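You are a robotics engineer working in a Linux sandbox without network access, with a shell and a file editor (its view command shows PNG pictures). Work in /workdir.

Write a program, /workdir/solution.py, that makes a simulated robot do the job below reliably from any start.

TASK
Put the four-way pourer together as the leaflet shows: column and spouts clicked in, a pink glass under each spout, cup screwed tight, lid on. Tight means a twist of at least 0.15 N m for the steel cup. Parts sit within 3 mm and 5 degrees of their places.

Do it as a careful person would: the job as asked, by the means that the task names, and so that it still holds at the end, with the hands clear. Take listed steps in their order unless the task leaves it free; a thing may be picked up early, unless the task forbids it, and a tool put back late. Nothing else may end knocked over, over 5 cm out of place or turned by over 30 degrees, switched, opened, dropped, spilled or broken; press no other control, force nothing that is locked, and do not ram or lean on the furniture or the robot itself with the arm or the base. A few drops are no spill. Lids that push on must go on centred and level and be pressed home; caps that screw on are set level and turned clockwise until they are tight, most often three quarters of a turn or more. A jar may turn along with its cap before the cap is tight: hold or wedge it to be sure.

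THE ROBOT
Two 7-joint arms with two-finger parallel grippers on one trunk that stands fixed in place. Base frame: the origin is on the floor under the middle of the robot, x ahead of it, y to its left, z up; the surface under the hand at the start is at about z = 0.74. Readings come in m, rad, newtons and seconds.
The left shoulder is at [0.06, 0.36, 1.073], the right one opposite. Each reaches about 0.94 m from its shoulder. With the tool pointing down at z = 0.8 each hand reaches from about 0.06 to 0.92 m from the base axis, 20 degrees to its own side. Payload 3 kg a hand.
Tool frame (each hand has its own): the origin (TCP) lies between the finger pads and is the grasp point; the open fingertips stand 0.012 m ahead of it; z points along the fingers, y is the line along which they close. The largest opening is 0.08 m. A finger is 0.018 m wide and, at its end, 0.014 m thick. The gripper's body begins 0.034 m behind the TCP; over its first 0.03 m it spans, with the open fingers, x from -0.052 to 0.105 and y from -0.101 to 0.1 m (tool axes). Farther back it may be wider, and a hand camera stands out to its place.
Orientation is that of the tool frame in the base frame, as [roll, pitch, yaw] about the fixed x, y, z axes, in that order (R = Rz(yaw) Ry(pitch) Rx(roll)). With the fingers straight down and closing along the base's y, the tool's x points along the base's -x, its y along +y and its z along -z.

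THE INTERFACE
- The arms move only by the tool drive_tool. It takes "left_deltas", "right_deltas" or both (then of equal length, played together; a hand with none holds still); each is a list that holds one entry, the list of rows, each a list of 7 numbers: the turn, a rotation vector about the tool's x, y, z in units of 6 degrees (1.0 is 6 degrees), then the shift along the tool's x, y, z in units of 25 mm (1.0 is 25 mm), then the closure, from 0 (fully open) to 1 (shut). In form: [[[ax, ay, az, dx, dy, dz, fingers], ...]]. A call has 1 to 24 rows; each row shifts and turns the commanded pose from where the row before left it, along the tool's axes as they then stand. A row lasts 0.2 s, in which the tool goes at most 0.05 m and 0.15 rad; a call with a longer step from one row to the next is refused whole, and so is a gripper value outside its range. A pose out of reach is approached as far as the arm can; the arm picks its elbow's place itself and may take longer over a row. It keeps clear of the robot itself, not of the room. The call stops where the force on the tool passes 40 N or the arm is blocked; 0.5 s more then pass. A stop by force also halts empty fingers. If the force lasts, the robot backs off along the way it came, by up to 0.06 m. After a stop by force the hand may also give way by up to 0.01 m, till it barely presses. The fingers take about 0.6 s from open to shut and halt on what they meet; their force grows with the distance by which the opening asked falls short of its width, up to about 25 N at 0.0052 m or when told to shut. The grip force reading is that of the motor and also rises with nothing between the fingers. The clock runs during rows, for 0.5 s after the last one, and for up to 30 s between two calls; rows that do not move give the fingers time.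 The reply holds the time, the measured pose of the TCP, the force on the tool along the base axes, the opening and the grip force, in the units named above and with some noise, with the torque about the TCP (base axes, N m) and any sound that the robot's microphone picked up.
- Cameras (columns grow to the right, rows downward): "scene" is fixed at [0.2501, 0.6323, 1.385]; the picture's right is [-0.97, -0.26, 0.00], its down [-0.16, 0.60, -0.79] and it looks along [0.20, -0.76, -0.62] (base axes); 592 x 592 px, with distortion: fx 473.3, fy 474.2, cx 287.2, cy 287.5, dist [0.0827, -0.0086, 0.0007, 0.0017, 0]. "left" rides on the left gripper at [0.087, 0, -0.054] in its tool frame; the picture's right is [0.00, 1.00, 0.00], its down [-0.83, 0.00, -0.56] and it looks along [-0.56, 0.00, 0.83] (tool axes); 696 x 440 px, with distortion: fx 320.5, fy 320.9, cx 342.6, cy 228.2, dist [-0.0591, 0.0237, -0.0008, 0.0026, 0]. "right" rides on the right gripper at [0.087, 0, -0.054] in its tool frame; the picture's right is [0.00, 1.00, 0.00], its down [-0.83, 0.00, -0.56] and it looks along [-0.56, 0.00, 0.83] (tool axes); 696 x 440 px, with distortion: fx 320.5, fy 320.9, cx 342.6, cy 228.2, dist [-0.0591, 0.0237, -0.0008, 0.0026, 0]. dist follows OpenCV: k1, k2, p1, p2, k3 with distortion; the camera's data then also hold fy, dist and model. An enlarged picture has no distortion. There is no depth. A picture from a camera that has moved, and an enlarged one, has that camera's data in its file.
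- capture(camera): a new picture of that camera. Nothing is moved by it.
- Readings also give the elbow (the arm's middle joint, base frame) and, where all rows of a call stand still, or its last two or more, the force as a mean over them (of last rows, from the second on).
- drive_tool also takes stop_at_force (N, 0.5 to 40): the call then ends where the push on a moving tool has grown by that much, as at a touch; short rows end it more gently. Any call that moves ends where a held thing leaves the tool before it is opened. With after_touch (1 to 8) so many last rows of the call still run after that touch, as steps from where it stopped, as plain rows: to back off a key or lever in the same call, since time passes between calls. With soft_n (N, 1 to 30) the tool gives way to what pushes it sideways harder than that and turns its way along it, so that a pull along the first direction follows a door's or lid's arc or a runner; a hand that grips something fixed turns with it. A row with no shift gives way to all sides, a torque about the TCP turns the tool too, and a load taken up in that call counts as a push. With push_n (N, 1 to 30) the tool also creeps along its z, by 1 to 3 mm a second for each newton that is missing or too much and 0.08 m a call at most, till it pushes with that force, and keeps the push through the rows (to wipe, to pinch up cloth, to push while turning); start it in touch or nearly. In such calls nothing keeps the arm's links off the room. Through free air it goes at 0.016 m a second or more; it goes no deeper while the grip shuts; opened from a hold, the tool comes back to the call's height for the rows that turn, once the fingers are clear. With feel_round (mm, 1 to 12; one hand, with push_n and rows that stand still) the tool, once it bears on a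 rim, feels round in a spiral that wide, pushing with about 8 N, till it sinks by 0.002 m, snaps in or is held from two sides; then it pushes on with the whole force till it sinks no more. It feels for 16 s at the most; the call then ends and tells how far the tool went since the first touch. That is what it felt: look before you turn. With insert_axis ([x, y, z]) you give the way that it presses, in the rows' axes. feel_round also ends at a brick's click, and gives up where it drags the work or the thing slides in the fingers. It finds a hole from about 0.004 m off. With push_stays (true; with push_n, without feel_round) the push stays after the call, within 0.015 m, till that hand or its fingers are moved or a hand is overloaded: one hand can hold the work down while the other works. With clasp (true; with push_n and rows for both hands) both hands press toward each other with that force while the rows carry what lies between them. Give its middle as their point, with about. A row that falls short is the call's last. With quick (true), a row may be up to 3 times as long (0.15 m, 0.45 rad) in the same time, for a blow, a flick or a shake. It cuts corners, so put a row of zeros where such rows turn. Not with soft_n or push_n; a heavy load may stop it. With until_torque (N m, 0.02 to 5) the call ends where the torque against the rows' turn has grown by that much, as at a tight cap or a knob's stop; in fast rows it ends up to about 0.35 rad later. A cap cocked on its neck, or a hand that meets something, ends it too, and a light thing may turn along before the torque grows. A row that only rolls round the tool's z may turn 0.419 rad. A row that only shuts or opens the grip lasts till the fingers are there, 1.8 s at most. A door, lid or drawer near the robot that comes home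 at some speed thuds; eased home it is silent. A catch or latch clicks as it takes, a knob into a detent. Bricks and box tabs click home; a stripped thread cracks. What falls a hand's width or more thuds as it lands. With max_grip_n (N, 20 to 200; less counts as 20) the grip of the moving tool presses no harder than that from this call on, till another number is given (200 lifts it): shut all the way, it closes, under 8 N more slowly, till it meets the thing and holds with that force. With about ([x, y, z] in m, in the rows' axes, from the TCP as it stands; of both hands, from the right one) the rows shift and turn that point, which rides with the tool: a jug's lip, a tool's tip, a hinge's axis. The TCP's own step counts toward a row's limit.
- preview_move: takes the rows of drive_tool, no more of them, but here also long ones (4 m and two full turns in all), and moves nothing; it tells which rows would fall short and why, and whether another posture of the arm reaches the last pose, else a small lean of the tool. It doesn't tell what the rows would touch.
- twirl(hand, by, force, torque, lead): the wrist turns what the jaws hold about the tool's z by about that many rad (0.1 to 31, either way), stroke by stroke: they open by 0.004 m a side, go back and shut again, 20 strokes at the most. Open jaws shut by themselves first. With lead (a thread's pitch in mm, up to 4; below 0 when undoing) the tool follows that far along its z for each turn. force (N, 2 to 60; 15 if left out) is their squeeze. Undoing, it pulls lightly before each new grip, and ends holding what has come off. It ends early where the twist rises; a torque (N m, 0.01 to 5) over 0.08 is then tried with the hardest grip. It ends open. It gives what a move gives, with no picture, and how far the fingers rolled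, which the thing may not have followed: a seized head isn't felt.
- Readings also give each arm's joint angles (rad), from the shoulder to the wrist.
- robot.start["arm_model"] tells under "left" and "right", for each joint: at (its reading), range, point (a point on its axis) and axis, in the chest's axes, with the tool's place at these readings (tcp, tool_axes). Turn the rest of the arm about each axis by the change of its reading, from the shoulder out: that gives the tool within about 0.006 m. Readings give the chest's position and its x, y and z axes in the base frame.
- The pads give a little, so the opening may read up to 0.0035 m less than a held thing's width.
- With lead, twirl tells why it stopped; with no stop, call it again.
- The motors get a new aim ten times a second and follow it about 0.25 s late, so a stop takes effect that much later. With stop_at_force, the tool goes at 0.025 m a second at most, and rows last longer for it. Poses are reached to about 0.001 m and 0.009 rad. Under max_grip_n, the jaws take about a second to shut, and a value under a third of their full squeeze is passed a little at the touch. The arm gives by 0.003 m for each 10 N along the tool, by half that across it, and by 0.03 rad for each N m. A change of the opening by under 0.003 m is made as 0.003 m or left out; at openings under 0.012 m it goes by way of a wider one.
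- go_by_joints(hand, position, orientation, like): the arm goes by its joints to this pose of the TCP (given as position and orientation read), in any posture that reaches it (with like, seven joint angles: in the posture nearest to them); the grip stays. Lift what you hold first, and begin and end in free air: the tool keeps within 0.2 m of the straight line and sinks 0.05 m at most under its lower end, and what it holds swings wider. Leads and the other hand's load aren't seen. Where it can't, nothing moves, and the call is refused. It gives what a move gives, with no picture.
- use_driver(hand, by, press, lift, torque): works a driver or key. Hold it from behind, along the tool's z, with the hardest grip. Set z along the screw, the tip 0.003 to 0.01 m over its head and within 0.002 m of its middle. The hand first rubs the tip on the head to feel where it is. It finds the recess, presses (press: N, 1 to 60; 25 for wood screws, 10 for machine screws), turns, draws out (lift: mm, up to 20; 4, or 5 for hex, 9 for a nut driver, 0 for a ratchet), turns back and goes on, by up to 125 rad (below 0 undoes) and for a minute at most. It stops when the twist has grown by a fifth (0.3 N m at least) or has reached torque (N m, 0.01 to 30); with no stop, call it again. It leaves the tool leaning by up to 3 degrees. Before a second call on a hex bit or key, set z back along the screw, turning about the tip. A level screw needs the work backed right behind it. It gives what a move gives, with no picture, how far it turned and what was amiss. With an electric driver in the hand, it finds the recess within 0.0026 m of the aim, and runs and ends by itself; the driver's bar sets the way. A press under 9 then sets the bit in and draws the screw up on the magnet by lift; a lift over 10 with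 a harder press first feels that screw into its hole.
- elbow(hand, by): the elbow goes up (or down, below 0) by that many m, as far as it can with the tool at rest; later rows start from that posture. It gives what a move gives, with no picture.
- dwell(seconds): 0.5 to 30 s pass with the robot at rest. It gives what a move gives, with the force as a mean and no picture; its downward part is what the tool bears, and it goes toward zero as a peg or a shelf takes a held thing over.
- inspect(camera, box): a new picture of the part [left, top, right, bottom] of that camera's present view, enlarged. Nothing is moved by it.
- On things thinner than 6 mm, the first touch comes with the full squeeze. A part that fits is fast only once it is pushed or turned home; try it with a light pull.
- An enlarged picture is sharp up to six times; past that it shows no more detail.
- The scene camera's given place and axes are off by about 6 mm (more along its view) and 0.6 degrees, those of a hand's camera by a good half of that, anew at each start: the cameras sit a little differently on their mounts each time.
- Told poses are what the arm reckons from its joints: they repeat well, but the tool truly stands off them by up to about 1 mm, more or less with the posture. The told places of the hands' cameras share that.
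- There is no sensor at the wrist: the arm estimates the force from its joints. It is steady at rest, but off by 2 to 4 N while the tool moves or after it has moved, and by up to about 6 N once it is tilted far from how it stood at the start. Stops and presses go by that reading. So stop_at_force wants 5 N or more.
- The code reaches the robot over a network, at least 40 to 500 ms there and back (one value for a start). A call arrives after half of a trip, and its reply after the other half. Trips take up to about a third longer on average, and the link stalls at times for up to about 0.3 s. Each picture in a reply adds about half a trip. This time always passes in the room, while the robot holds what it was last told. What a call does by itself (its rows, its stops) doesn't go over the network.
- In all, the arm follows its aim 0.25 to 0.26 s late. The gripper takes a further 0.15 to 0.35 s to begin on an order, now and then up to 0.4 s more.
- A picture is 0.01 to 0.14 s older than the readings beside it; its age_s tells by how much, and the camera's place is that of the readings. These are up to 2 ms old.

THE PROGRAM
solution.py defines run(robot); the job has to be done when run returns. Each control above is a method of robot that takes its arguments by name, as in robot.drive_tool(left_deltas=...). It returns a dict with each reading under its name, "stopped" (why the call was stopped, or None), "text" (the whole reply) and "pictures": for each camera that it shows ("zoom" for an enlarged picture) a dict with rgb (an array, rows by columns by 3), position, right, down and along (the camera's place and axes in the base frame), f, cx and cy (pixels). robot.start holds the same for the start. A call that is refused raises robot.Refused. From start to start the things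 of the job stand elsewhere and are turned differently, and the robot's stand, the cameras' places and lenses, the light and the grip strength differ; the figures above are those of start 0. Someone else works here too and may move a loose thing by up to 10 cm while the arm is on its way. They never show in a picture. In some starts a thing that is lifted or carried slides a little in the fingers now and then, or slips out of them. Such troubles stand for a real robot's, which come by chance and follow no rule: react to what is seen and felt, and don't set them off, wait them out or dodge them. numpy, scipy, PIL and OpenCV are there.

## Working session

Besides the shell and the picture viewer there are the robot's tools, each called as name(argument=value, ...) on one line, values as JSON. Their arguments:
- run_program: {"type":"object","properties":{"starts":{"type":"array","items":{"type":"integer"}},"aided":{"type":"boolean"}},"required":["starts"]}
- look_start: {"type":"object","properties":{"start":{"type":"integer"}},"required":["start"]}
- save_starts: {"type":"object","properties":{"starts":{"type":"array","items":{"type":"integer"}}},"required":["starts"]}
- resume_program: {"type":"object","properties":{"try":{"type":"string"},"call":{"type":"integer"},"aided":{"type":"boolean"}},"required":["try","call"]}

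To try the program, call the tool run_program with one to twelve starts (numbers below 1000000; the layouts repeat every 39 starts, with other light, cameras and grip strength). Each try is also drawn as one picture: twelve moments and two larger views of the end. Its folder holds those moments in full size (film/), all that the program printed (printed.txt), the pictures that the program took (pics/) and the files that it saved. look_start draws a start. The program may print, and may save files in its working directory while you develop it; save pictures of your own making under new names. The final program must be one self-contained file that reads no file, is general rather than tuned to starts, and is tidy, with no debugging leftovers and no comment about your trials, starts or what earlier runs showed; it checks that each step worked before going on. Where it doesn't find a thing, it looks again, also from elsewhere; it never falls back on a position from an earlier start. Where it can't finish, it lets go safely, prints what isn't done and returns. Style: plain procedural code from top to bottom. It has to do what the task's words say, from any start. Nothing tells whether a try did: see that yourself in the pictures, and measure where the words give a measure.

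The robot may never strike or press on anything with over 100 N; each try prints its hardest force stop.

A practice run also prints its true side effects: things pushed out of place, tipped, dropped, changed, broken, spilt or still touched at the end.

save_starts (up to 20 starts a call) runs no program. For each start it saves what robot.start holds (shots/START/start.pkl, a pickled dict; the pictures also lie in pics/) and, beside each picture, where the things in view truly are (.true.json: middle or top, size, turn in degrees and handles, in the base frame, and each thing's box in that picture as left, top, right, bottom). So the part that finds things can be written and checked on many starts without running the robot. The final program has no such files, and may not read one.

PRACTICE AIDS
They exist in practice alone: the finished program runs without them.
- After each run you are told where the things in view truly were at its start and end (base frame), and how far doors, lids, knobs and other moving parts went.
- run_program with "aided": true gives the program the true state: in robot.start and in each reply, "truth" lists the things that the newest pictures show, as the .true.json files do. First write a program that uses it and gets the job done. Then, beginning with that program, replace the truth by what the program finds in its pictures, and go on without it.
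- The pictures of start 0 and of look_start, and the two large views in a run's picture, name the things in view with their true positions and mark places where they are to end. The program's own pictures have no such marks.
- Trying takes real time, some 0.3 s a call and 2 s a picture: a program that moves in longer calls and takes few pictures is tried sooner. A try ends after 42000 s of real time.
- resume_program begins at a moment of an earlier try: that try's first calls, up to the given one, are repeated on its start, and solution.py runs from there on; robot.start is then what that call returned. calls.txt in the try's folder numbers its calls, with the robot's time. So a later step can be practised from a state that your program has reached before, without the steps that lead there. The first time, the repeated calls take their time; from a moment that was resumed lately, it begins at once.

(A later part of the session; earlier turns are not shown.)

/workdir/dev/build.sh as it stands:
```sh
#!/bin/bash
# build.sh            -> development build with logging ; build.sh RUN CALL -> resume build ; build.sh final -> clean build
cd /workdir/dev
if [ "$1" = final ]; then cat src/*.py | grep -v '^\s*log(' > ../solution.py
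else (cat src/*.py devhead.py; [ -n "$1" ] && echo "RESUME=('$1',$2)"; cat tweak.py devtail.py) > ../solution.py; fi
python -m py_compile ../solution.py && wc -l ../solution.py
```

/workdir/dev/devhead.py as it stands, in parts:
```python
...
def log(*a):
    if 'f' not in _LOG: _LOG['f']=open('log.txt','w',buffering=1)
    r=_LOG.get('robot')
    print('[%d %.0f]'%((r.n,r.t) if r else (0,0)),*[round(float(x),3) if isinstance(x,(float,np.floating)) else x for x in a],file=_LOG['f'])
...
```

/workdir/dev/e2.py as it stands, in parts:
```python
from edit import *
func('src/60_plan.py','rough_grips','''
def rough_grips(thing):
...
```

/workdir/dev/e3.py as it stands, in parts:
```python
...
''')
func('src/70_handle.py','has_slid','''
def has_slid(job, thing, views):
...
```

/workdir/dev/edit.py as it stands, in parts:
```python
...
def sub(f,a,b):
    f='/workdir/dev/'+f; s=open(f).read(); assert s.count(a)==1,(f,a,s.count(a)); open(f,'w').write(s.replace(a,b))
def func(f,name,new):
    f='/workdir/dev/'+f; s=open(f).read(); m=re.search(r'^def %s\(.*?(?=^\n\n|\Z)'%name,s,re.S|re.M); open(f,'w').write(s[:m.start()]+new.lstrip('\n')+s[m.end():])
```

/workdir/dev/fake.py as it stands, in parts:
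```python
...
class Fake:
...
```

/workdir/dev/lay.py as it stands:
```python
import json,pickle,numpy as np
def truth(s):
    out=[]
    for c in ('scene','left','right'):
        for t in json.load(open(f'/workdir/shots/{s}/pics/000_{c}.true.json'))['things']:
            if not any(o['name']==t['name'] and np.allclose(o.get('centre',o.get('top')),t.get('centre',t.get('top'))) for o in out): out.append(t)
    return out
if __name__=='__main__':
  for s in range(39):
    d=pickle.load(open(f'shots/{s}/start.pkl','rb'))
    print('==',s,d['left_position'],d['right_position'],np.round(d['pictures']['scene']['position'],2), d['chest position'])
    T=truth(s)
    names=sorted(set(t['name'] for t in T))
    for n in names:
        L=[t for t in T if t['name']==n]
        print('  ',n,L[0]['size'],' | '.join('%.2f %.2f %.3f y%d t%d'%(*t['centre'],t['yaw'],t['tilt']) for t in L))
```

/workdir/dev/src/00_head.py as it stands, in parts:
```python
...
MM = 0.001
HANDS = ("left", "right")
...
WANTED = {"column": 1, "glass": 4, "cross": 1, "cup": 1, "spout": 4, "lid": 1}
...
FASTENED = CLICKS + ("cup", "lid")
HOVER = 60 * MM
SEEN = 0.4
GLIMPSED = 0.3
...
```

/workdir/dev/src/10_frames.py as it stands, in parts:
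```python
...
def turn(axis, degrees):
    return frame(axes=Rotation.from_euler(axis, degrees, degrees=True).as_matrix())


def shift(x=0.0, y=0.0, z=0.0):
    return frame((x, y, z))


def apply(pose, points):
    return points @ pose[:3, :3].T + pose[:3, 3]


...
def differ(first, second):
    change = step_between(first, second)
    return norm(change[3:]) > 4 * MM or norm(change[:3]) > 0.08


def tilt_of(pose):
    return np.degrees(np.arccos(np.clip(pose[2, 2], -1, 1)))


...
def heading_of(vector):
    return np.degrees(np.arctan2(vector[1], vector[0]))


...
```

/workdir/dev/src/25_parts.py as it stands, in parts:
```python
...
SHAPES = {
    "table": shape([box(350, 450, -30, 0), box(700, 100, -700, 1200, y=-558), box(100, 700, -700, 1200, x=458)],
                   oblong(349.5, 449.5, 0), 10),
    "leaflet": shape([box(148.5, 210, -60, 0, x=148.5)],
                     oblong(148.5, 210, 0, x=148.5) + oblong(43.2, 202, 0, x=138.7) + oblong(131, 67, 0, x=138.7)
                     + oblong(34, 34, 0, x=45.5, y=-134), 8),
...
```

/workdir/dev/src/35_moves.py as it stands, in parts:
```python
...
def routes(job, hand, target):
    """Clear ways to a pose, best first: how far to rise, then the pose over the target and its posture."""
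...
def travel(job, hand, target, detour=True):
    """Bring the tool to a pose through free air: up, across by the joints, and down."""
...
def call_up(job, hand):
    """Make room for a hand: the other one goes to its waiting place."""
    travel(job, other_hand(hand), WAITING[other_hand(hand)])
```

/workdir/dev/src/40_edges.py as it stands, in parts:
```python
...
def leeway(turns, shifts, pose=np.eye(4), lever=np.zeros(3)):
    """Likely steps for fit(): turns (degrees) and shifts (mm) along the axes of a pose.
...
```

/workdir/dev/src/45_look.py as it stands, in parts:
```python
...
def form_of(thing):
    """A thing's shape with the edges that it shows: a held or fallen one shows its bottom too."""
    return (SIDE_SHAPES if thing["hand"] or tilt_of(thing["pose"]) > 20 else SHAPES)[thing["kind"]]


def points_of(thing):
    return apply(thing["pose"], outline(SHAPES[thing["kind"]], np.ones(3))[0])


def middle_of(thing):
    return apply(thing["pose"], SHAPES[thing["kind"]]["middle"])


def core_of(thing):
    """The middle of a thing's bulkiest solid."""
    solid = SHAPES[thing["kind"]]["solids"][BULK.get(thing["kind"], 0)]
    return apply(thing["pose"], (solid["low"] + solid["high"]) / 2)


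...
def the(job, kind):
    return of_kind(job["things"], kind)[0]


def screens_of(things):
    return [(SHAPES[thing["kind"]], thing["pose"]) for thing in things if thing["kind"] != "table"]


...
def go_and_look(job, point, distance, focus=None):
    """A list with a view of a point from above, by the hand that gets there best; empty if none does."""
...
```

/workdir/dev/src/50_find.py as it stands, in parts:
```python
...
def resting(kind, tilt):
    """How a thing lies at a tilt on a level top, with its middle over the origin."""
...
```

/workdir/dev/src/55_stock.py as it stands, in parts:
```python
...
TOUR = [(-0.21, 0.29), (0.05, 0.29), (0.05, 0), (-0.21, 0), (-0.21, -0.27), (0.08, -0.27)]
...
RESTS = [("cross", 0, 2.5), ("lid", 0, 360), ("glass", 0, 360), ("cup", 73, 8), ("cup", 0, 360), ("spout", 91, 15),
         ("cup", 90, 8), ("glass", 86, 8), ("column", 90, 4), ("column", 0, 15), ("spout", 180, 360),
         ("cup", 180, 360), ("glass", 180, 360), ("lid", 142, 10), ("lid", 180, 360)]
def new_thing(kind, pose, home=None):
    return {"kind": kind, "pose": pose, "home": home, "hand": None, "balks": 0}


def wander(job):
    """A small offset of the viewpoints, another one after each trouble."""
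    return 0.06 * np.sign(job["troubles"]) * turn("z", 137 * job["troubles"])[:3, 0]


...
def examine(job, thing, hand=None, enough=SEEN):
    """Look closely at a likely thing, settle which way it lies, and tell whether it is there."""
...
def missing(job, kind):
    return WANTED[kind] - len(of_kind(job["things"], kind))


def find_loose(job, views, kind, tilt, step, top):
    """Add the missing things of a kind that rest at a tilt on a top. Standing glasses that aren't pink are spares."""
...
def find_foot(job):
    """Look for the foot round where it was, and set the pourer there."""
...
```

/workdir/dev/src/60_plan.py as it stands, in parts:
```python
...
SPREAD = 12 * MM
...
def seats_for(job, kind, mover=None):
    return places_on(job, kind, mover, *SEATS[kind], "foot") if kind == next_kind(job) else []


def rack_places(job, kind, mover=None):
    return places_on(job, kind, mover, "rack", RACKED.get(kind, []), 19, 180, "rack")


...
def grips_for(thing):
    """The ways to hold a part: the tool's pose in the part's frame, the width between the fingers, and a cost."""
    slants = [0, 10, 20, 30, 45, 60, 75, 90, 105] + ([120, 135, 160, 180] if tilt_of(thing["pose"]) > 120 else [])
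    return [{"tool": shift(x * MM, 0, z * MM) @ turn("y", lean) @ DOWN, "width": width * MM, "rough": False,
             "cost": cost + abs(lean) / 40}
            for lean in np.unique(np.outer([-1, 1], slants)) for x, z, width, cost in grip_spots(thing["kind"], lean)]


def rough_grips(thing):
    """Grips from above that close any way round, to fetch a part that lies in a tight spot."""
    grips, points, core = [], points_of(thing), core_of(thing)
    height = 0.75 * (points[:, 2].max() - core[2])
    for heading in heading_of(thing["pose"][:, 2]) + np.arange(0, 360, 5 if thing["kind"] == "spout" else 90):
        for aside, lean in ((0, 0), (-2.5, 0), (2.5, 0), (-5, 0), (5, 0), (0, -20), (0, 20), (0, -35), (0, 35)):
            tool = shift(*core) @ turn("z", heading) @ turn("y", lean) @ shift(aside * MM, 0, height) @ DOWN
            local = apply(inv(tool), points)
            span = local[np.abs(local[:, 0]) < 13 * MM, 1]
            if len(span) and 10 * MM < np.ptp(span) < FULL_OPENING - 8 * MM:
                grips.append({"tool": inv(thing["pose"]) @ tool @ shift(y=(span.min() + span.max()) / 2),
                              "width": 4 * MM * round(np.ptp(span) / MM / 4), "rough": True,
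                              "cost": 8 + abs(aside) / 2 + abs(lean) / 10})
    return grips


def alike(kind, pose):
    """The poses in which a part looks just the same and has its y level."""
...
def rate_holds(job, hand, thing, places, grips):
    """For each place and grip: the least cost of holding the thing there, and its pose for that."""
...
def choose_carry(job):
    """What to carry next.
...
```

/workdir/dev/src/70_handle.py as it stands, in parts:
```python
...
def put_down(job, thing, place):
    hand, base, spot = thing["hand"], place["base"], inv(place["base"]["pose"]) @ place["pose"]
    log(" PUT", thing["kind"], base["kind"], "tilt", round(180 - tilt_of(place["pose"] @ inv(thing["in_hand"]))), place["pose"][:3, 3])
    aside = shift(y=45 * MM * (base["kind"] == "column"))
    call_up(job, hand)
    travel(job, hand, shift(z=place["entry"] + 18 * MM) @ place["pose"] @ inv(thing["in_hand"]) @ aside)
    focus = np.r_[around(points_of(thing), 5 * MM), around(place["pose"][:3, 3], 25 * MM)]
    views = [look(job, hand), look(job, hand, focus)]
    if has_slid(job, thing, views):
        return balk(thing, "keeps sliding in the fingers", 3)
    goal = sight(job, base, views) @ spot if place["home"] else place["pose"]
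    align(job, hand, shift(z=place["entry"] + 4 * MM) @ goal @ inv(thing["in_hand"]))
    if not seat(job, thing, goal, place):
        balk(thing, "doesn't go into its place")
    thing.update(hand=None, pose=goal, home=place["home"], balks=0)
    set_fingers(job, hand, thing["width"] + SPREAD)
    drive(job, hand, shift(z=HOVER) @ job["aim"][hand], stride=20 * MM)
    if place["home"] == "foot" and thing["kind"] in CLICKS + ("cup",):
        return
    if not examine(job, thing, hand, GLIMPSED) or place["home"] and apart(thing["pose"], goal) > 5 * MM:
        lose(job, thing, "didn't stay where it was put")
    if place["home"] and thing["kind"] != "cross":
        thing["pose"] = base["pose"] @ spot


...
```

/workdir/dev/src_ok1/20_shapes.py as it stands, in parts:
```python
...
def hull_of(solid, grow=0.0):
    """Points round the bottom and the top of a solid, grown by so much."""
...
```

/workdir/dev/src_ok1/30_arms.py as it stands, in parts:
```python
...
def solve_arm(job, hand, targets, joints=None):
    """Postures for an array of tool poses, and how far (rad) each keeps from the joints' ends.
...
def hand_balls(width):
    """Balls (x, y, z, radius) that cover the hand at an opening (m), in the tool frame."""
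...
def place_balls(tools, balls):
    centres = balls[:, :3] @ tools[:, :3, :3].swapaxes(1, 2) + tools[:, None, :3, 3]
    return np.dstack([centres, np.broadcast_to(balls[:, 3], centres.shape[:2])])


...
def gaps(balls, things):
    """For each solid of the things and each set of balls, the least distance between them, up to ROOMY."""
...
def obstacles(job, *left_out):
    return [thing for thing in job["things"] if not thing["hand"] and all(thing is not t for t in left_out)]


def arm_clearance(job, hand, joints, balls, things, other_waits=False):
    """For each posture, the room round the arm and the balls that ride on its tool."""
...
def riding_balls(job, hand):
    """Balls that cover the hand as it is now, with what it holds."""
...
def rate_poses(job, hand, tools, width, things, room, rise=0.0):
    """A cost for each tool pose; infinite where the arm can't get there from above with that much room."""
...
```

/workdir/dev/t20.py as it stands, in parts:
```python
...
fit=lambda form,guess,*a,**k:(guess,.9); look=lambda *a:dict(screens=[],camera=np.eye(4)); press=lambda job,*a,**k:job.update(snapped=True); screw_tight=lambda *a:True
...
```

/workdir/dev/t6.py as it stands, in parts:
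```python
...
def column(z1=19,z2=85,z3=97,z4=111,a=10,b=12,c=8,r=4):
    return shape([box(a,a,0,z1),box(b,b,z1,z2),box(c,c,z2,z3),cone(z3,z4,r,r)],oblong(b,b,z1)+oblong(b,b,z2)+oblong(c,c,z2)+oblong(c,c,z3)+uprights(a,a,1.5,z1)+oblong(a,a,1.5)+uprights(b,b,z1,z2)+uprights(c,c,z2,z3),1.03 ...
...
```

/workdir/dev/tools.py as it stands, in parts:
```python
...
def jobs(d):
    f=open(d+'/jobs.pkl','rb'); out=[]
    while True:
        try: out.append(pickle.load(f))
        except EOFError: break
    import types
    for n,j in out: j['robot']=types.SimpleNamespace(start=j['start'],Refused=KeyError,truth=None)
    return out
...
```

```bash
cd /workdir/dev; cat edit.py; cat t20.py; cat fake.py | head -80; cat L picks.py; ls ../runs | tail -30
```

```text
import re
def sub(f,a,b):
    f='/workdir/dev/'+f; s=open(f).read(); assert s.count(a)==1,(f,a,s.count(a)); open(f,'w').write(s.replace(a,b))
def func(f,name,new):
    f='/workdir/dev/'+f; s=open(f).read(); m=re.search(r'^def %s\(.*?(?=^\n\n|\Z)'%name,s,re.S|re.M); open(f,'w').write(s[:m.start()]+new.lstrip('\n')+s[m.end():])
# planning on true layouts with a kinematic fake
exec(open('tools.py').read()); exec(open('devhead.py').read())
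from fake import Fake
import sys,traceback
def fake_stock(job):
    raise SystemError
def fake_survey(job):
    T=true_things(S); rng=np.random.default_rng(SEED*100+S)
    T=sorted(T,key=lambda t:(['table','leaflet','foot','rack']+list(WANTED)).index(t['kind']))
    T=[new_thing(t['kind'],t['pose']) for t in T]
    for t in T:
        if t['kind']=='column' or t['kind']=='spout' and tilt_of(t['pose'])<20: t['home']='rack'
        elif t['kind'] in('spout','cup'):
            m=middle_of(t); best=None
            for k in range(30):
                p=shift(m[0],m[1],.74)@turn('z',rng.uniform(0,360))@resting(t['kind'],tilt_of(t['pose']))
                pts=np.vstack([apply(p,hull_of(s)) for s in SHAPES[t['kind']]['solids']]); g=gaps(np.c_[pts,np.zeros(len(pts))][None],[o for o in T[1:] if o is not t and o['kind']!='leaflet']).min()
                if best is None or g>best[0]: best=(g,p)
                if g>0: break
            t['pose']=best[1]
    for i in range(4):
        for j in range(3): T.append(new_thing('spare',T[0]['pose']@shift(.172+.062*j,-.355+.062*i)))
    for k in WANTED: WANTED[k]=len(of_kind(T,k))
    job['things']=T; job['surveyed']=True
survey=fake_survey; take_stock=fake_stock
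fit=lambda form,guess,*a,**k:(guess,.9); look=lambda *a:dict(screens=[],camera=np.eye(4)); press=lambda job,*a,**k:job.update(snapped=True); screw_tight=lambda *a:True
_pick=pick_up
def pick_up(job,plan):
    job['robot'].grab=plan['grip']['width']-.001; OUT.append('%s%s>%s%d%s'%(plan['thing']['kind'][:2],plan['hand'][0].upper(),plan['to']['base']['kind'][:2],plan['cost'],'R'*plan['grip']['rough'])); _pick(job,plan)
SEED=int(sys.argv[1])
for S in eval(sys.argv[2]):
    os.makedirs(f'/tmp/f{SEED}/start{S}',exist_ok=True); os.chdir(f'/tmp/f{SEED}/start{S}'); _LOG.clear(); OUT=[]; t0=time.time(); F=Fake(S,globals())
    import io,contextlib; b=io.StringIO()
    try:
        with contextlib.redirect_stdout(b): run(F)
    except SystemError: pass
    print(S,'%.0fs'%(time.time()-t0),F.n,len(OUT),' '.join(o for o in OUT if len(sys.argv)>3 or not re.match(r'((gl.>fo|co.>fo|sp.>cr|cu.>cr|li.>cu|cr.>co|cu.>ta)\d|sp.>ra(\d|1[0-3])|sp.>ta(1\d|2[0-5]))$',o)),b.getvalue().replace('The pourer is complete.','').strip(),flush=True)
# kinematic stand-in for the robot (offline only)
import pickle,copy
class Refused(Exception): pass
class Fake:
    def __init__(s,start,G):
        s.G=G; s.start=pickle.load(open(f'/workdir/shots/{start}/start.pkl','rb')); s.Refused=Refused; s.r=dict(s.start); s.r['text']=''; s.r['pictures']={}
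        s.job={'robot':s}; s.n=0; s.truth=None; s.grab=None; s.t=0
        s.cmd={h:G['tool_pose']({'reading':s.r},h) for h in('left','right')}
    def _set(s,h,q,pose):
        R=s.G['Rotation']; s.r=dict(s.r); s.r[h+'_joint angles']=list(q); s.r[h+'_position']=list(pose[:3,3]); s.r[h+'_orientation']=list(R.from_matrix(pose[:3,:3]).as_euler('xyz')); s.cmd[h]=pose; s.r['stopped']=None; s.n+=1
    def go_by_joints(s,hand,position,orientation,like):
        G=s.G; np=G['np']; T=G['frame'](position,G['Rotation'].from_euler('xyz',orientation).as_matrix())
        q,sp=G['solve_arm'](s.job,hand,T[None],np.array([like]))
        if sp[0]<0: raise Refused('no')
        s._set(hand,q[0],T); return s.r
    def drive_tool(s,**kw):
        G=s.G; np=G['np']
        for h in('left','right'):
            if h+'_deltas' in kw:
                T=s.cmd[h]; q=np.array([s.r[h+'_joint angles']]); rows=kw[h+'_deltas'][0]; assert 1<=len(rows)<=24
                for r in rows:
                    r=np.array(r); assert np.linalg.norm(r[3:6])<=2.0001
                    T=T@G['frame'](r[3:6]*.025,G['Rotation'].from_rotvec(np.radians(r[:3]*6)).as_matrix()); q,sp=G['solve_arm'](s.job,h,T[None],q)
                if sp[0]<0: T=G['arm_chain'](s.job,h,q)[0][0]
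                s._set(h,q[0],T); s.r[h+'_width']=max(.08*(1-r[6]),s.grab or .018)
        return s.r
    def capture(s,camera): return {'pictures':{camera:s.start['pictures'][camera]},'text':''}
    def inspect(s,camera,box): return {'pictures':{'zoom':s.start['pictures'][camera]},'text':''}
    def twirl(s,**kw): return s.r
    def dwell(s,**kw): return s.r
#!/bin/bash
# L run-prefix pattern [width]
for d in /workdir/runs/$1*; do echo "== $(basename $d)"; grep -E "$2" $d/log.txt | sed -E 's/ +/ /g; s/\[ /[/g; s/ \]/]/g; s/; the commanded pose.*//; s/the force on the tool changed by as much as was asked/TOUCH/; s/ \((left|right) hand\)//; s/tool went since the first touch/went/' | cut -c1-${3:-170}; done
import sys,glob,re
for d in sorted(glob.glob('/workdir/runs/%s*'%sys.argv[1]),key=lambda s:int(s.split('start')[1])):
    o=[];f=[];n=0
    for l in open(d+'/log.txt'):
        w=l.split()
        if 'PICK' in l: o.append('%s%s%d>%s'%(w[3][:2],w[4][0].upper(),float(w[5]),w[-1][:2]))
        if 'lifted' in l: o[-1]+='+'
        if 'TROUBLE' in l: o.append('!'+w[0][1:])
        if ' down ' in l or ' felt ' in l: n=0
        if w[2:3]==['force']: n+=1
        if 'pressed' in l: f.append('%d%s'%(n,w[-1][0]))
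    print(d.split('/')[-1],' '.join(o),'|',' '.join(f))
016_start1
017_start0
017_start2
017_start4
017_start5
018_start2
019_start2
020_start5
021_start0
021_start2
021_start4
021_start5
022_start4
023_start10
023_start11
023_start12
023_start13
023_start14
023_start15
023_start6
023_start7
023_start8
023_start9
024_start10
025_start16
025_start17
025_start18
025_start19
025_start20
025_start21
```

```bash
cd /workdir/dev; export OMP_NUM_THREADS=1; cat > e.py <<'EOF'
from edit import *
func('src/55_stock.py','take_stock','''
def stays(job, thing, views):
    """Whether far views, or else a close look, show a part where it is thought to be."""
    if thing["hand"] or thing["home"] == "foot" and thing["kind"] in FASTENED or glimpse(job, thing, views) > SEEN:
        return True
    before = thing["pose"]
    return examine(job, thing) and not (thing["home"] and differ(before, thing["pose"]))


def take_stock(job):
    """Look the table over, check the known parts, and find the missing ones."""
    table, _, foot, rack = job["things"][:4]
    views = sum((go_and_look(job, apply(table["pose"], np.r_[spot, 0]) + wander(job), 0.37) for spot in TOUR), [])
    if glimpse(job, foot, views) < GLIMPSED:
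        find_foot(job)
    job["things"] = [thing for thing in job["things"] if thing["kind"] not in WANTED or stays(job, thing, views)]
    if missing(job, "glass"):
        job["things"] = [thing for thing in job["things"] if thing["kind"] != "spare"]
    for kind in WANTED:
        for place in rack_places(job, kind) + seats_for(job, kind):
            unfastened = place["home"] == "foot" and kind in FASTENED
            thing = new_thing(kind, place["pose"], None if unfastened else place["home"])
            if missing(job, kind) and glimpse(job, thing, views) > 0.25 and examine(job, thing):
                job["things"].append(thing)
    for top in (table, foot, rack):
        for kind, tilt, step in RESTS:
            if missing(job, kind):
                find_loose(job, views, kind, tilt, step, top)
    lacking = [kind for kind in WANTED if missing(job, kind)]
    if lacking:
        raise RuntimeError("not found: " + ", ".join(lacking))
''')
func('src/55_stock.py','glimpse','''
def glimpse(job, thing, views):
    """The share of a thing's edges that far views show where it is thought to be."""
    _, share = fit(form_of(thing), thing["pose"], views, leeway((0, 0, 0), (1, 1, 1)), 3 * MM,
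                   screens_of(obstacles(job, thing)), 0.7 * MM)
    log("glimpse", thing["kind"], thing["home"], share)
    return share
''')
EOF
python e.py; : > tweak.py; ./build.sh; head -20 tools.py; time python t20.py 1 "[0,3,9,14,22,30]"
```

```text
1646 ../solution.py
import pickle,glob,json,os,re
from PIL import Image
for f in sorted(glob.glob('/workdir/dev/src/*.py')): exec(compile(open(f).read(),f,'exec'))
np.set_printoptions(precision=2,suppress=True,linewidth=200)
def rundir(n): return glob.glob('/workdir/runs/%03d_*'%n)[0] if isinstance(n,int) else '/workdir/runs/%03d_start%d'%n
def load(n):
    d=rundir(n); f=open(d+'/rec.pkl','rb'); calls=[]
    while True:
        try: calls.append(pickle.load(f))
        except EOFError: break
    files=[x for x in sorted(glob.glob(d+'/pics/*.png'),key=lambda s:int(os.path.basename(s).split('_')[0])) if not os.path.basename(x).startswith('000')]
    out=[];last=None
    for ci,(name,kw,r) in enumerate(calls):
        if 'left_position' in r: last=r
        if name in('capture','inspect'):
            p=dict(list(r['pictures'].values())[0]); p['file']=files[len(out)]; p['rgb']=np.array(Image.open(p['file']).convert('RGB'))
            h=kw['camera']; p['hand']=h; p['told']=frame(p['position'],Rotation.from_matrix(np.c_[p['right'],p['down'],p['along']]).as_matrix())
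            if h!='scene':
                p['tool']=frame(last[h+'_position'],Rotation.from_euler('xyz',last[h+'_orientation']).as_matrix()); p['width']=last[h+'_width']
            p['r']=last; p['n']=ci; p['truth']=r.get('truth'); out.append(p)
0 15s 325 21 spR>ta27R spR>ta30R spL>ta30R 
3 15s 307 20 cuR>ta10 
9 14s 306 20 spL>ta28R 
14 72s 173 11 spL>ta27R Trouble: there is no way to carry the cup
Trouble: there is no way to carry the cup
Trouble: there is no way to carry the cup
Trouble: there is no way to carry the cup
Trouble: there is no way to carry the cup
Trouble: there is no way to carry the cup
Trouble: there is no way to carry the cup
Trouble: there is no way to carry the cup
Trouble: there is no way to carry the cup
Trouble: there is no way to carry the cup
Trouble: there is no way to carry the cup
Not done: the cup and all after it.
22 13s 287 19 spR>ra14 cuR>ta10 
30 14s 308 20 spL>ta26R cuR>ta10 
real	2m23.567s
user	2m21.726s
sys	0m1.700s
```

```bash
cd /workdir/dev; export OMP_NUM_THREADS=1; grep -E "PICK|PUT|TROUBLE" /tmp/f1/start14/log.txt | cut -c1-150 | head -30; python - <<'EOF'
from lay import truth
for t in truth(14): print(t['name'],t['centre'],t['yaw'],t['tilt'])
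EOF
sed -n 20,80p tools.py
```

```text
[0 0] PICK column right 3.665 lean 0 tilt 0 0.024 [0.39 0.14 0.8 ] to foot
[0 0]  PUT column foot tilt 0 [ 0.39 -0.12  0.76]
[0 0] PICK spout left 11.168 lean 45 tilt 46 0.018 [ 0.61 -0.04  0.75] to rack
[0 0]  PUT spout rack tilt 45 [0.33 0.07 0.75]
[0 0] PICK spout left 27.574 lean 91 tilt 0 0.036 [0.38 0.24 0.75] to table
[0 0]  PUT spout table tilt 0 [0.66 0.24 0.75]
[0 0] PICK spout right 13.3 lean 45 tilt 46 0.018 [0.49 0.26 0.75] to rack
[0 0]  PUT spout rack tilt 45 [0.33 0.21 0.75]
[0 0] PICK spout left 9.366 lean 30 tilt 61 0.018 [0.3  0.28 0.75] to rack
[0 0]  PUT spout rack tilt 30 [0.33 0.16 0.75]
[0 0] PICK spout left 9.158 lean 30 tilt 61 0.018 [0.68 0.26 0.75] to rack
[0 0]  PUT spout rack tilt 30 [0.33 0.11 0.75]
[0 0] PICK glass right 5.017 lean 45 tilt 45 0.044 [ 0.42 -0.51  0.77] to foot
[0 0]  PUT glass foot tilt 45 [ 0.43 -0.07  0.75]
[0 0] PICK glass right 4.799 lean 20 tilt 20 0.044 [ 0.61 -0.51  0.77] to foot
[0 0]  PUT glass foot tilt 20 [ 0.44 -0.15  0.75]
[0 0] PICK glass right 4.646 lean 0 tilt 0 0.044 [ 0.63 -0.37  0.77] to foot
[0 0]  PUT glass foot tilt 0 [ 0.35 -0.08  0.75]
[0 0] PICK glass left 4.916 lean 0 tilt 0 0.044 [ 0.63 -0.16  0.77] to foot
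[0 0]  PUT glass foot tilt 0 [ 0.36 -0.16  0.75]
[0 0] PICK cross left 6.902 lean 0 tilt 0 0.026 [0.58 0.14 0.75] to column
[0 0]  PUT cross column tilt 0 [ 0.39 -0.12  0.85]
[0 0] TROUBLE there is no way to carry the cup
[0 0] TROUBLE there is no way to carry the cup
[0 0] TROUBLE there is no way to carry the cup
[0 0] TROUBLE there is no way to carry the cup
[0 0] TROUBLE there is no way to carry the cup
[0 0] TROUBLE there is no way to carry the cup
[0 0] TROUBLE there is no way to carry the cup
[0 0] TROUBLE there is no way to carry the cup
pourer foot [0.393, -0.115, 0.761] -129.0 0
red cross piece [0.582, 0.137, 0.746] -94.0 0
pink shot glass [0.423, -0.513, 0.772] 178.0 0
pink shot glass [0.614, -0.507, 0.772] 174.0 0
pink shot glass [0.628, -0.367, 0.772] 34.0 0
pink shot glass [0.632, -0.158, 0.772] -93.0 0
red lid [0.402, -0.296, 0.754] 73.0 0
square column [0.393, 0.136, 0.801] -90.0 0
spout [0.295, 0.27, 0.749] 66.0 91
spout [0.494, 0.252, 0.749] 143.0 91
spout [0.39, 0.233, 0.749] 95.0 91
spout [0.621, -0.04, 0.749] 169.0 91
steel cup [0.318, -0.421, 0.767] -168.0 70
pourer leaflet [0.785, -0.04, 0.873] -88.0 0
shot glass [0.753, -0.49, 0.772] -159.0 0
shot glass [0.753, -0.428, 0.772] 164.0 0
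            p['r']=last; p['n']=ci; p['truth']=r.get('truth'); out.append(p)
    return out,calls
def draw(view,items,up=1,gain=1.4,screens=(),crop=None):
    im=(255*(view['rgb']/255.)**(1/gain)).astype(np.uint8)
    im=cv2.resize(im,None,fx=up,fy=up,interpolation=cv2.INTER_CUBIC); allp=[]
    for form,pose in items:
        p=edge_profiles(form,pose,view,1*MM,screens)
        if not p: continue
        m,w=matches(p,np.zeros(6),0.2*MM); allp.append(p['pixels'])
        for u,ww in zip(p['pixels'],w):
            cv2.circle(im,tuple(int(x) for x in np.rint(((u+.5)*up-.5)*16)),14,(0,255,0) if ww>0.4 else (255,0,255),-1,cv2.LINE_AA,4)
    if crop and allp:
        a=np.vstack(allp)*up; c=(a.max(0)+a.min(0))/2; s=max((a.max(0)-a.min(0)).max()*1.25,40)
        im=cv2.resize(cv2.getRectSubPix(im,(int(s),int(s)),tuple(map(float,c))),(crop,crop),interpolation=cv2.INTER_AREA)
    return im
def grid(ims,cols,out='/workdir/dev/m.png'):
    h=max(i.shape[0] for i in ims);w=max(i.shape[1] for i in ims)
    M=np.zeros((h*((len(ims)+cols-1)//cols),w*cols,3),np.uint8)
    for i,im in enumerate(ims): M[i//cols*h:i//cols*h+im.shape[0],i%cols*w:i%cols*w+im.shape[1]]=im
    Image.fromarray(M).save(out)
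def st(a,b):
    s=step_between(a,b); return np.r_[np.degrees(s[:3]),s[3:]*1000]
NOM=frame((0.0865,0,-0.0538),np.c_[[0,1,0],unit(np.array([-0.8264,0,-0.5632])),unit(np.array([-0.5632,0,0.8264]))])
def bundle(build,x0,sig,tols=(1.0,0.6,0.35,0.2,0.15,0.15),verbose=True):
    """build(x)-> list of (form,pose,view); generic dims/poses fit"""
    x=np.array(x0,float); sig=np.array(sig,float); x0=x.copy()
    for tol in tols:
        base=build(x); obs=[]
        for form,pose,view in base:
            p=edge_profiles(form,pose,view,3*tol*MM,())
            if not p: obs.append(None); continue
            m,w=matches(p,np.zeros(6),tol*MM)
            P=outline(form,apply(inv(pose),view['camera'][:3,3]))[0]; U=project(view,apply(pose,P))[0]
            idx=norm(p['pixels'][:,None]-U[None],axis=2).argmin(1)
            obs.append((idx,p['normal'],p['pixels'],m,w,len(P)))
        def res(items):
            o=[]
            for (form,pose,view),ob in zip(items,obs):
                if ob is None: continue
                P=outline(form,apply(inv(pose),view['camera'][:3,3]))[0]
                if len(P)!=ob[5]: return None
                o.append(((project(view,apply(pose,P[ob[0]]))[0]-ob[2])*ob[1]).sum(1))
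            return np.concatenate(o)
        J=[]
        for i in range(len(x)):
            for e in (1e-3,-1e-3):
                y=x.copy(); y[i]+=e*sig[i]; r=res(build(y))
                if r is not None: break
            J.append(r/e if r is not None else 0*res(base))
        J=np.array(J).T; m=np.concatenate([o[3] for o in obs if o]); w=np.concatenate([o[4] for o in obs if o])
        H=(J.T*w)@J+np.eye(len(x)); x=x+sig*np.linalg.solve(H,(J.T*w)@m-(x-x0)/sig)
    if verbose: print('share %.2f rms %.2f'%(w.mean(),np.sqrt((w*m*m).sum()/w.sum())))
    return x,sig*np.sqrt(np.diag(inv(H)))
def d6(v): return np.r_[np.radians(v[:3]),np.array(v[3:6])*MM]
def survey_views(s,run=11,calibrated=True):
    P,C=load((run,s)); M=pickle.load(open(rundir((run,s))+'/mount.pkl','rb'))
    return [make_view(p,p['tool']@(M[p['hand']] if calibrated else CAMERA_MOUNT),[(finger_shape(p['width']),p['tool'])]) for p in P if 'zoom' not in p['file']]
def jobs(d):
    f=open(d+'/jobs.pkl','rb'); out=[]
    while True:
        try: out.append(pickle.load(f))
```

```bash
cd /workdir/dev; export OMP_NUM_THREADS=1; cat > t40.py <<'EOF'
exec(open('tools.py').read()); exec(open('devhead.py').read())
from fake import Fake
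J=jobs('/tmp/f1/start14'); n,job=J[-1]; job['robot']=Fake(14,globals())
cup=the(job,'cup'); m=middle_of(cup); print(m,heading_of(cup['pose'][:,2]),tilt_of(cup['pose']))
job['ill_tried']={h:[] for h in HANDS}
for h in range(0,360,15):
    cup['pose']=shift(m[0],m[1],.74)@turn('z',h)@resting('cup',70)
    G=grips_for(cup); R=rough_grips(cup)
    o=[]
    for hand in HANDS:
        c=rate_holds(job,hand,cup,[dict(cup,lean=180)],G)[0][0]; r=rate_holds(job,hand,cup,[dict(cup,lean=180)],R)[0][0] if R else np.array([np.inf])
        o.append('%s %s R%d/%d'%(hand,[round(180-tilt_of(g['tool'])) for g,x in zip(G,c) if np.isfinite(x)],np.isfinite(r).sum(),len(R)))
    print(h,*o)
EOF
python t40.py
```

```text
[ 0.32 -0.42  0.77] -97.96022117651333 70.0
0 left [] R0/18 right [60, 45, 30, 20, 10, 30, 45, 60] R4/18
15 left [] R0/18 right [45, 30, 20, 10, 30, 45] R4/18
30 left [] R0/18 right [45, 30, 20, 10, 30, 45] R4/18
45 left [] R0/18 right [45, 30, 20, 10, 45] R2/18
60 left [] R0/18 right [30, 20, 10] R1/18
75 left [] R0/18 right [] R0/18
90 left [] R0/18 right [] R0/18
105 left [] R0/18 right [] R0/18
120 left [] R0/18 right [105, 105] R0/18
135 left [] R0/18 right [105, 90, 90, 105] R4/18
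150 left [] R0/18 right [105, 90, 90, 105] R4/18
165 left [] R0/18 right [105, 90, 90, 105] R4/18
180 left [] R0/18 right [105, 90, 90, 105] R4/18
195 left [] R0/18 right [105, 90, 90, 105] R4/18
210 left [] R0/18 right [105, 105] R2/18
225 left [] R0/18 right [105, 105] R2/18
240 left [] R0/18 right [] R0/18
255 left [] R0/18 right [] R0/18
270 left [] R0/18 right [] R0/18
285 left [] R0/18 right [] R2/18
300 left [] R0/18 right [45, 45] R2/18
315 left [] R0/18 right [45, 45] R2/18
330 left [] R0/18 right [60, 45, 30, 20, 10, 30, 45, 60] R4/18
345 left [] R0/18 right [60, 45, 30, 20, 10, 30, 45, 60] R4/18
```

```bash
cd /workdir/dev; export OMP_NUM_THREADS=1; cat > t41.py <<'EOF'
exec(open('tools.py').read()); exec(open('devhead.py').read())
from fake import Fake
J=jobs('/tmp/f1/start14'); n,job=J[-1]; job['robot']=Fake(14,globals())
cup=the(job,'cup'); m=middle_of(cup); hand='right'
print(np.transpose(job["robot"].start["arm_model"][hand]["range"]))
for h in (90,262):
    cup['pose']=shift(m[0],m[1],.74)@turn('z',h)@resting('cup',70); things=obstacles(job,cup)
    for pose in alike('cup',cup['pose']):
      for g in grips_for(cup):
        T=(pose@g['tool'])[None]
        if T[0,2,2]>-.4: continue
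        balls=hand_balls(g['width']+SPREAD)
        per={t['kind']:round(gaps(place_balls(T,balls),[t]).min()*1000) for t in things if gaps(place_balls(T,balls),[t]).min()<.01}
        q,sp=solve_arm(job,hand,shift(z=HOVER)@T); q2,sp2=solve_arm(job,hand,T,q)
        print(h,round(180-tilt_of(g['tool'])),round(180-tilt_of(T[0])),per,sp,sp2,q2[0],arm_clearance(job,hand,q,balls[-4:],things,True)*1000,arm_clearance(job,hand,q,balls[-4:],[],True)*1000)
EOF
python t41.py
```

```text
[[-2.86 -1.73 -2.86  0.1  -2.86 -0.58 -3.65]
 [ 2.86  1.73  2.86  3.04  2.86  3.12  2.08]]
90 10 60 {'table': -23, 'cross': 2} [-1.] [-1.] [ 0.36  0.36 -0.04  2.78 -1.25  1.03  2.08] [-20.31] [-20.31]
90 20 50 {'table': -12} [-1.] [-1.] [ 0.15  0.26  0.05  2.84 -1.34  0.89  2.08] [-38.27] [-38.27]
90 30 40 {'table': 9} [-1.] [-1.] [-0.05  0.19  0.13  2.88 -1.42  0.73  2.08] [-52.52] [-52.52]
90 45 25 {} [-1.] [-1.] [-0.4   0.13  0.25  2.92 -1.52  0.47  2.08] [-58.18] [-58.18]
90 60 10 {} [-1.] [-1.] [-0.47  0.16  0.1   2.92 -1.53  0.18  2.08] [-32.09] [-32.09]
90 75 5 {} [-1.] [0.08] [-0.29  0.18  0.35  2.96  1.2   0.03  0.43] [2.55] [2.55]
90 90 20 {} [0.] [0.13] [-0.02  0.15 -0.13  2.91  1.22  0.39  0.21] [2.88] [2.88]
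90 105 35 {'table': -6} [0.11] [0.2] [-0.17  0.2  -0.2   2.84  1.11  0.69  0.13] [-6.25] [37.32]
90 105 35 {'table': -6} [0.11] [0.2] [-0.16  0.2  -0.2   2.84  1.11  0.69 -3.01] [-6.25] [37.34]
90 90 20 {} [0.] [0.13] [ 0.01  0.15 -0.16  2.91  1.23  0.39 -2.93] [2.65] [2.65]
90 75 5 {} [-1.] [0.08] [-0.27  0.18  0.33  2.96  1.21  0.03 -2.72] [2.56] [2.56]
90 60 10 {} [-1.] [0.12] [-0.29  0.16 -0.07  2.91 -1.54  0.15 -0.39] [-39.51] [-39.51]
90 45 25 {} [-1.] [0.12] [-0.12  0.14 -0.01  2.92 -1.51  0.43 -0.21] [-62.03] [-62.03]
90 30 40 {} [0.05] [0.16] [ 0.02  0.2   0.06  2.88 -1.42  0.72 -0.1 ] [-52.51] [-52.51]
90 20 50 {} [0.1] [0.2] [ 0.1   0.28  0.1   2.83 -1.35  0.91 -0.04] [-38.15] [-38.15]
90 10 60 {'cross': 2} [0.16] [0.27] [ 0.17  0.38  0.13  2.77 -1.29  1.09  0.02] [-20.21] [-20.21]
262 10 60 {'table': -48} [0.3] [0.38] [-0.38  0.44 -0.31  2.65  1.05  1.19 -3.14] [-48.] [40.]
262 20 50 {'table': -48} [0.22] [0.3] [-0.33  0.33 -0.29  2.73  1.08  1.   -3.09] [-48.] [40.]
262 30 40 {'table': -48} [0.14] [0.23] [-0.25  0.24 -0.27  2.8   1.12  0.8  -3.03] [-47.84] [40.]
262 45 25 {'table': 2} [0.04] [0.15] [-0.11  0.16 -0.23  2.88  1.19  0.5  -2.94] [1.86] [16.25]
262 60 10 {} [-1.] [0.11] [ 0.05  0.16 -0.17  2.92  1.28  0.21 -2.83] [2.56] [2.56]
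262 75 5 {} [-1.] [0.1] [-0.    0.21 -0.53  2.93 -1.31 -0.02 -0.64] [-22.13] [-22.13]
262 90 20 {} [-1.] [0.14] [-0.22  0.15 -0.11  2.9  -1.51  0.33 -0.26] [-59.38] [-59.38]
262 105 35 {} [0.05] [0.16] [-0.07  0.18 -0.02  2.88 -1.41  0.61 -0.14] [-50.61] [-50.61]
262 105 35 {} [-1.] [-1.] [-0.16  0.18  0.07  2.88 -1.41  0.63  2.08] [-50.51] [-50.51]
262 90 20 {} [-1.] [-1.] [-0.5   0.15  0.15  2.9  -1.52  0.36  2.08] [-54.99] [-54.99]
262 75 5 {} [-1.] [-1.] [ 0.32  0.23 -0.76  3.01 -0.86 -0.09  2.08] [-17.87] [-17.87]
262 60 10 {} [-1.] [0.11] [-0.02  0.15 -0.11  2.93  1.27  0.2   0.32] [2.56] [2.56]
262 45 25 {'table': 2} [0.04] [0.15] [-0.13  0.15 -0.21  2.89  1.19  0.5   0.2 ] [1.85] [16.35]
262 30 40 {'table': -48} [0.14] [0.23] [-0.26  0.24 -0.27  2.81  1.12  0.8   0.11] [-47.84] [40.]
262 20 50 {'table': -48} [0.22] [0.3] [-0.32  0.33 -0.29  2.73  1.08  1.    0.05] [-48.] [40.]
262 10 60 {'table': -48} [0.3] [0.39] [-0.37  0.44 -0.32  2.65  1.06  1.2  -0.  ] [-48.] [40.]
```

```bash
cd /workdir/dev; export OMP_NUM_THREADS=1; cat > e.py <<'EOF'
from edit import *
sub('src/60_plan.py','''    for heading in heading_of(thing["pose"][:, 2]) + np.arange(0, 360, 5 if thing["kind"] == "spout" else 90):
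''','''    skews = {"spout": range(0, 180, 5), "cup": range(70, 111, 10)}.get(thing["kind"], (0, 90))
    for heading in heading_of(thing["pose"][:, 2]) + np.add.outer((0, 180), skews).ravel():
''')
EOF
python e.py; ./build.sh; (timeout 560 python t20.py 1 "[14]+list(range(0,39,2))" > /tmp/a.txt 2>&1 &  timeout 560 python t20.py 1 "range(1,39,2)" > /tmp/b.txt 2>&1; wait); cat /tmp/a.txt /tmp/b.txt | uniq -c | cut -c5-200
```

```text
1647 ../solution.py
  1 14 67s 173 11 spL>ta27R Trouble: there is no way to carry the cup
 10 Trouble: there is no way to carry the cup
  1 Not done: the cup and all after it.
  1 0 16s 325 21 spR>ta27R spR>ta30R spL>ta30R 
  1 2 16s 308 20  
  1 4 14s 292 19  
  1 6 14s 297 19 spL>ta25R spR>ra15 
  1 8 15s 273 18 spL>ra17 spR>ra21 
  1 10 13s 286 19  
  1 12 15s 307 20  
  1 14 67s 173 11 spL>ta27R Trouble: there is no way to carry the cup
 10 Trouble: there is no way to carry the cup
  1 Not done: the cup and all after it.
  1 16 14s 290 19 spR>ra14 
  1 18 13s 290 19  
  1 20 16s 332 22 spL>ra15 spR>ta31R spL>ta29R cuR>ta11 
  1 22 13s 287 19 spR>ra14 cuR>ta10 
  1 24 16s 318 21  
  1 26 15s 305 20 spL>ta26R spL>ra19 
  1 28 14s 288 19  
  1 30 15s 308 20 spL>ta26R cuR>ta10 
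  1 32 18s 329 22 spR>ta26R spR>ta48R spR>ta26 spR>ta27 spR>ra14 
  1 34 10s 277 18 spL>ta29R 
  1 36 16s 234 15 spR>ta30R Trouble: the left arm finds no clear way
 10 Trouble: the left arm finds no clear way
  1 Not done: the cross and all after it.
  1 38 12s 277 18 spL>ta28R cuR>ta10 spL>ra14 
  1 1 17s 323 21 cuR>ta11 spL>ta27R 
  1 3 15s 307 20 cuR>ta10 
  1 5 17s 317 21 spR>ta26R cuR>ta10 
  1 7 15s 284 19 spL>ra17 spL>ta27R 
  1 9 15s 306 20 spL>ta28R 
  1 11 13s 292 19  
  1 13 16s 312 20 spL>ta25R 
  1 15 18s 321 21 cuR>ta10 
  1 17 13s 291 19 spL>ta24R 
  1 19 15s 300 20 spR>ta27R 
  1 21 13s 288 19 spL>ta27R 
  1 23 13s 297 19 spL>ra14 spL>ta25R 
  1 25 17s 315 21 cuR>ta11 spL>ta26R 
  1 27 16s 322 21 spL>ra14 spL>ta31R cuR>ta10 
  1 29 15s 290 19 spR>ta32R spR>ra14 
  1 31 13s 294 19 spL>ta25R 
  1 33 16s 319 21 spL>ta28R spR>ta26R spL>ta26R 
  1 35 14s 289 19 cuR>ta10 
  1 37 59s 190 12 spR>ra16 Trouble: there is no way to carry the cup
 10 Trouble: there is no way to carry the cup
  1 Not done: the cup and all after it.
```

```bash
cd /workdir/dev; export OMP_NUM_THREADS=1; cat > t41.py <<'EOF'
exec(open('tools.py').read()); exec(open('devhead.py').read())
from fake import Fake
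S=int(sys.argv[1])
J=jobs('/tmp/f1/start%d'%S); n,job=J[-1]; job['robot']=Fake(S,globals())
cup=the(job,'cup'); m=middle_of(cup); hand='right' if m[1]<0 else 'left'; print(m,heading_of(cup['pose'][:,2]),the(job,'table')['pose'][:3,3],the(job,'foot')['pose'][:3,3])
things=obstacles(job,cup)
for pose in alike('cup',cup['pose'])[:1]:
      for g in grips_for(cup)+rough_grips(cup):
        T=((cup['pose'] if g['rough'] else pose)@g['tool'])[None]
        if T[0,2,2]>-.4: continue
        balls=hand_balls(g['width']+SPREAD)
        per={t['kind']:round(gaps(place_balls(T,balls),[t]).min()*1000) for t in things if gaps(place_balls(T,balls),[t]).min()<.01}
        q,sp=solve_arm(job,hand,shift(z=HOVER)@T); q2,sp2=solve_arm(job,hand,T,q)
        if sp2[0]>0 and min(list(per.values())+[1])>-10: print(g['rough'],round(heading_of(T[0,:,0])),round(180-tilt_of(T[0])),per,sp,sp2,q2[0],arm_clearance(job,hand,q,balls[-4:],things,True)*1000,arm_clearance(job,hand,q,balls[-4:],[],True)*1000)
EOF
python t41.py 14; python t41.py 37;  grep -E "PICK|PUT|TROUBLE|detour" /tmp/f1/start36/log.txt | cut -c1-150 | sed -n 24,36p
```

```text
[ 0.32 -0.42  0.77] -97.96022117651333 [ 0.58 -0.13  0.74] [ 0.39 -0.12  0.74]
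False -98 25 {'table': 2} [0.04] [0.15] [-0.11  0.16 -0.23  2.88  1.19  0.5  -2.94] [1.84] [16.29]
False -98 10 {} [-1.] [0.11] [ 0.05  0.16 -0.17  2.92  1.28  0.21 -2.83] [2.56] [2.56]
False -98 5 {} [-1.] [0.1] [-0.    0.21 -0.53  2.93 -1.31 -0.02 -0.64] [-22.14] [-22.14]
False -98 20 {} [-1.] [0.14] [-0.22  0.15 -0.11  2.9  -1.51  0.33 -0.26] [-59.42] [-59.42]
False -98 35 {} [0.05] [0.16] [-0.07  0.18 -0.02  2.88 -1.41  0.61 -0.14] [-50.68] [-50.68]
[ 0.46 -0.46  0.77] -51.05446143615781 [ 0.73 -0.08  0.74] [0.7  0.01 0.74]
False -51 20 {'table': 3} [0.38] [0.54] [-0.15  0.38 -0.23  2.49 -1.83  0.1  -0.77] [-12.34] [34.93]
False -51 35 {} [0.4] [0.49] [-0.13  0.35 -0.1   2.54 -2.19  0.41 -0.32] [8.44] [40.]
[0 0]  PUT glass foot tilt 0 [ 0.75 -0.11  0.75]
[0 0] PICK glass right 4.541 lean 20 tilt 20 0.044 [ 0.46 -0.25  0.77] to foot
[0 0]  PUT glass foot tilt 20 [ 0.63 -0.12  0.75]
[0 0] PICK glass right 4.818 lean 30 tilt 30 0.044 [ 0.5  -0.49  0.77] to foot
[0 0]  PUT glass foot tilt 30 [ 0.7  -0.18  0.75]
[0 0] PICK cross left 6.997 lean 0 tilt 0 0.026 [0.69 0.15 0.75] to column
[0 0]  PUT cross column tilt 0 [ 0.69 -0.12  0.85]
[0 0] detour
[0 0] TROUBLE the left arm finds no clear way
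[0 0]  PUT cross column tilt 0 [ 0.69 -0.12  0.85]
[0 0] detour
[0 0] TROUBLE the left arm finds no clear way
[0 0]  PUT cross column tilt 0 [ 0.69 -0.12  0.85]
```

```bash
cd /workdir/dev; export OMP_NUM_THREADS=1; cat > e.py <<'EOF'
from edit import *
sub('src/60_plan.py','''    height = 0.75 * (points[:, 2].max() - core[2])
''','')
sub('src/60_plan.py','shift(aside * MM, 0, height)','shift(aside * MM, 0, 6.7 * MM)')
EOF
python e.py; python t41.py 14 | grep True; python t41.py 37 | grep True
cat > t42.py <<'EOF'
exec(open('tools.py').read()); exec(open('devhead.py').read())
from fake import Fake
S=36
J=jobs('/tmp/f1/start%d'%S); n,job=J[-5]; job['robot']=Fake(S,globals())
t=the(job,'cross'); hand='left'; plan=choose_carry(job); place=plan['to']
print(plan['cost'],the(job,'leaflet')['pose'][:3,3])
for y in (-45,0,45):
    T=shift(z=place["entry"] + 18 * MM) @ place["pose"] @ inv(t["in_hand"]) @ shift(y=y*MM)
    q,sp=solve_arm(job,hand,T[None]); print(y,T[:3,3],heading_of(T[:,0]),q,sp,arm_clearance(job,hand,q,riding_balls(job,hand),obstacles(job))*1000,len(routes(job,hand,T)),rate_poses(job,hand,T[None],.026,obstacles(job),.001))
EOF
python t42.py
```

```text
4.188407944928291 [0.84 0.08 0.74]
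-45 [ 0.64 -0.09  0.91] 98.0 [[ 0.47  0.8   0.27  1.33 -0.22  1.05 -0.66]] [0.71] [15.5] 3 [0.29]
0 [ 0.69 -0.09  0.91] 98.0 [[ 0.48  0.93  0.23  1.08 -0.2   1.15 -0.73]] [0.46] [18.86] 3 [0.42]
45 [ 0.73 -0.08  0.91] 98.0 [[ 0.54  1.2   0.14  0.62 -0.13  1.37 -0.82]] [-1.] [-1.17] 0 [inf]
```

```bash
cd /workdir/dev; export OMP_NUM_THREADS=1; sed -i "s/if sp2\[0\]>0 and min(list(per.values())+\[1\])>-10:/if g['rough'] and round(180-tilt_of(T[0])) in (0,20) and g['cost'] in (8,10):/" t41.py; python t41.py 14; python t41.py 37
```

```text
[ 0.32 -0.42  0.77] -97.96022117651333 [ 0.58 -0.13  0.74] [ 0.39 -0.12  0.74]
[ 0.46 -0.46  0.77] -51.05446143615781 [ 0.73 -0.08  0.74] [0.7  0.01 0.74]
```

```bash
cd /workdir/dev; export OMP_NUM_THREADS=1; cat > e.py <<'EOF'
from edit import *
sub('src/60_plan.py','''    grips, points, core = [], points_of(thing), core_of(thing)
''','''    corners = apply(thing["pose"], np.vstack([hull_of(solid) for solid in SHAPES[thing["kind"]]["solids"]]))
    grips, points, core = [], np.linspace(corners[::2], corners[1::2], 12).reshape(-1, 3), core_of(thing)
''')
sub('src/70_handle.py','''    aside = shift(y=45 * MM * (base["kind"] == "column"))
    call_up(job, hand)
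    travel(job, hand, shift(z=place["entry"] + 18 * MM) @ place["pose"] @ inv(thing["in_hand"]) @ aside)
''','''    over = shift(z=place["entry"] + 18 * MM) @ place["pose"] @ inv(thing["in_hand"])
    if base["kind"] == "column":  # From right above, the cross hides the column.
        beside = np.array([over @ shift(y=y * MM) for y in (45, -45)])
        over = beside[rate_poses(job, hand, beside, thing["width"], obstacles(job), MM).argmin()]
    call_up(job, hand)
    travel(job, hand, over)
''')
EOF
python e.py; ./build.sh; python t41.py 14 | head -30; (timeout 500 python t20.py 1 "[14,36,37]+list(range(0,39,2))" > /tmp/a.txt 2>&1 &  timeout 500 python t20.py 2 "range(0,39)" > /tmp/b.txt 2>&1; wait); cat /tmp/a.txt /tmp/b.txt | uniq -c | cut -c5-200 | grep -E "cu.>ta[0-9]*R|Trou|Not|^ *1 (14|36|37)"; wc -l /tmp/a.txt /tmp/b.txt
```

```text
1650 ../solution.py
[ 0.32 -0.42  0.77] -97.96022117651333 [ 0.58 -0.13  0.74] [ 0.39 -0.12  0.74]
  1 14 65s 173 11 spL>ta27R Trouble: there is no way to carry the cup
 10 Trouble: there is no way to carry the cup
  1 Not done: the cup and all after it.
  1 36 17s 321 21 spR>ta30R 
  1 37 61s 190 12 spR>ra16 Trouble: there is no way to carry the cup
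 10 Trouble: there is no way to carry the cup
  1 Not done: the cup and all after it.
  1 14 69s 173 11 spL>ta27R Trouble: there is no way to carry the cup
 10 Trouble: there is no way to carry the cup
  1 Not done: the cup and all after it.
  1 36 17s 321 21 spR>ta30R 
  1 11 57s 173 11 spL>ta25R spR>ra15 Trouble: there is no way to carry the cup
 10 Trouble: there is no way to carry the cup
  1 Not done: the cup and all after it.
  1 14 16s 306 20 spL>ta25R spR>ta29R 
  56 /tmp/a.txt
  42 /tmp/b.txt
  98 total
```

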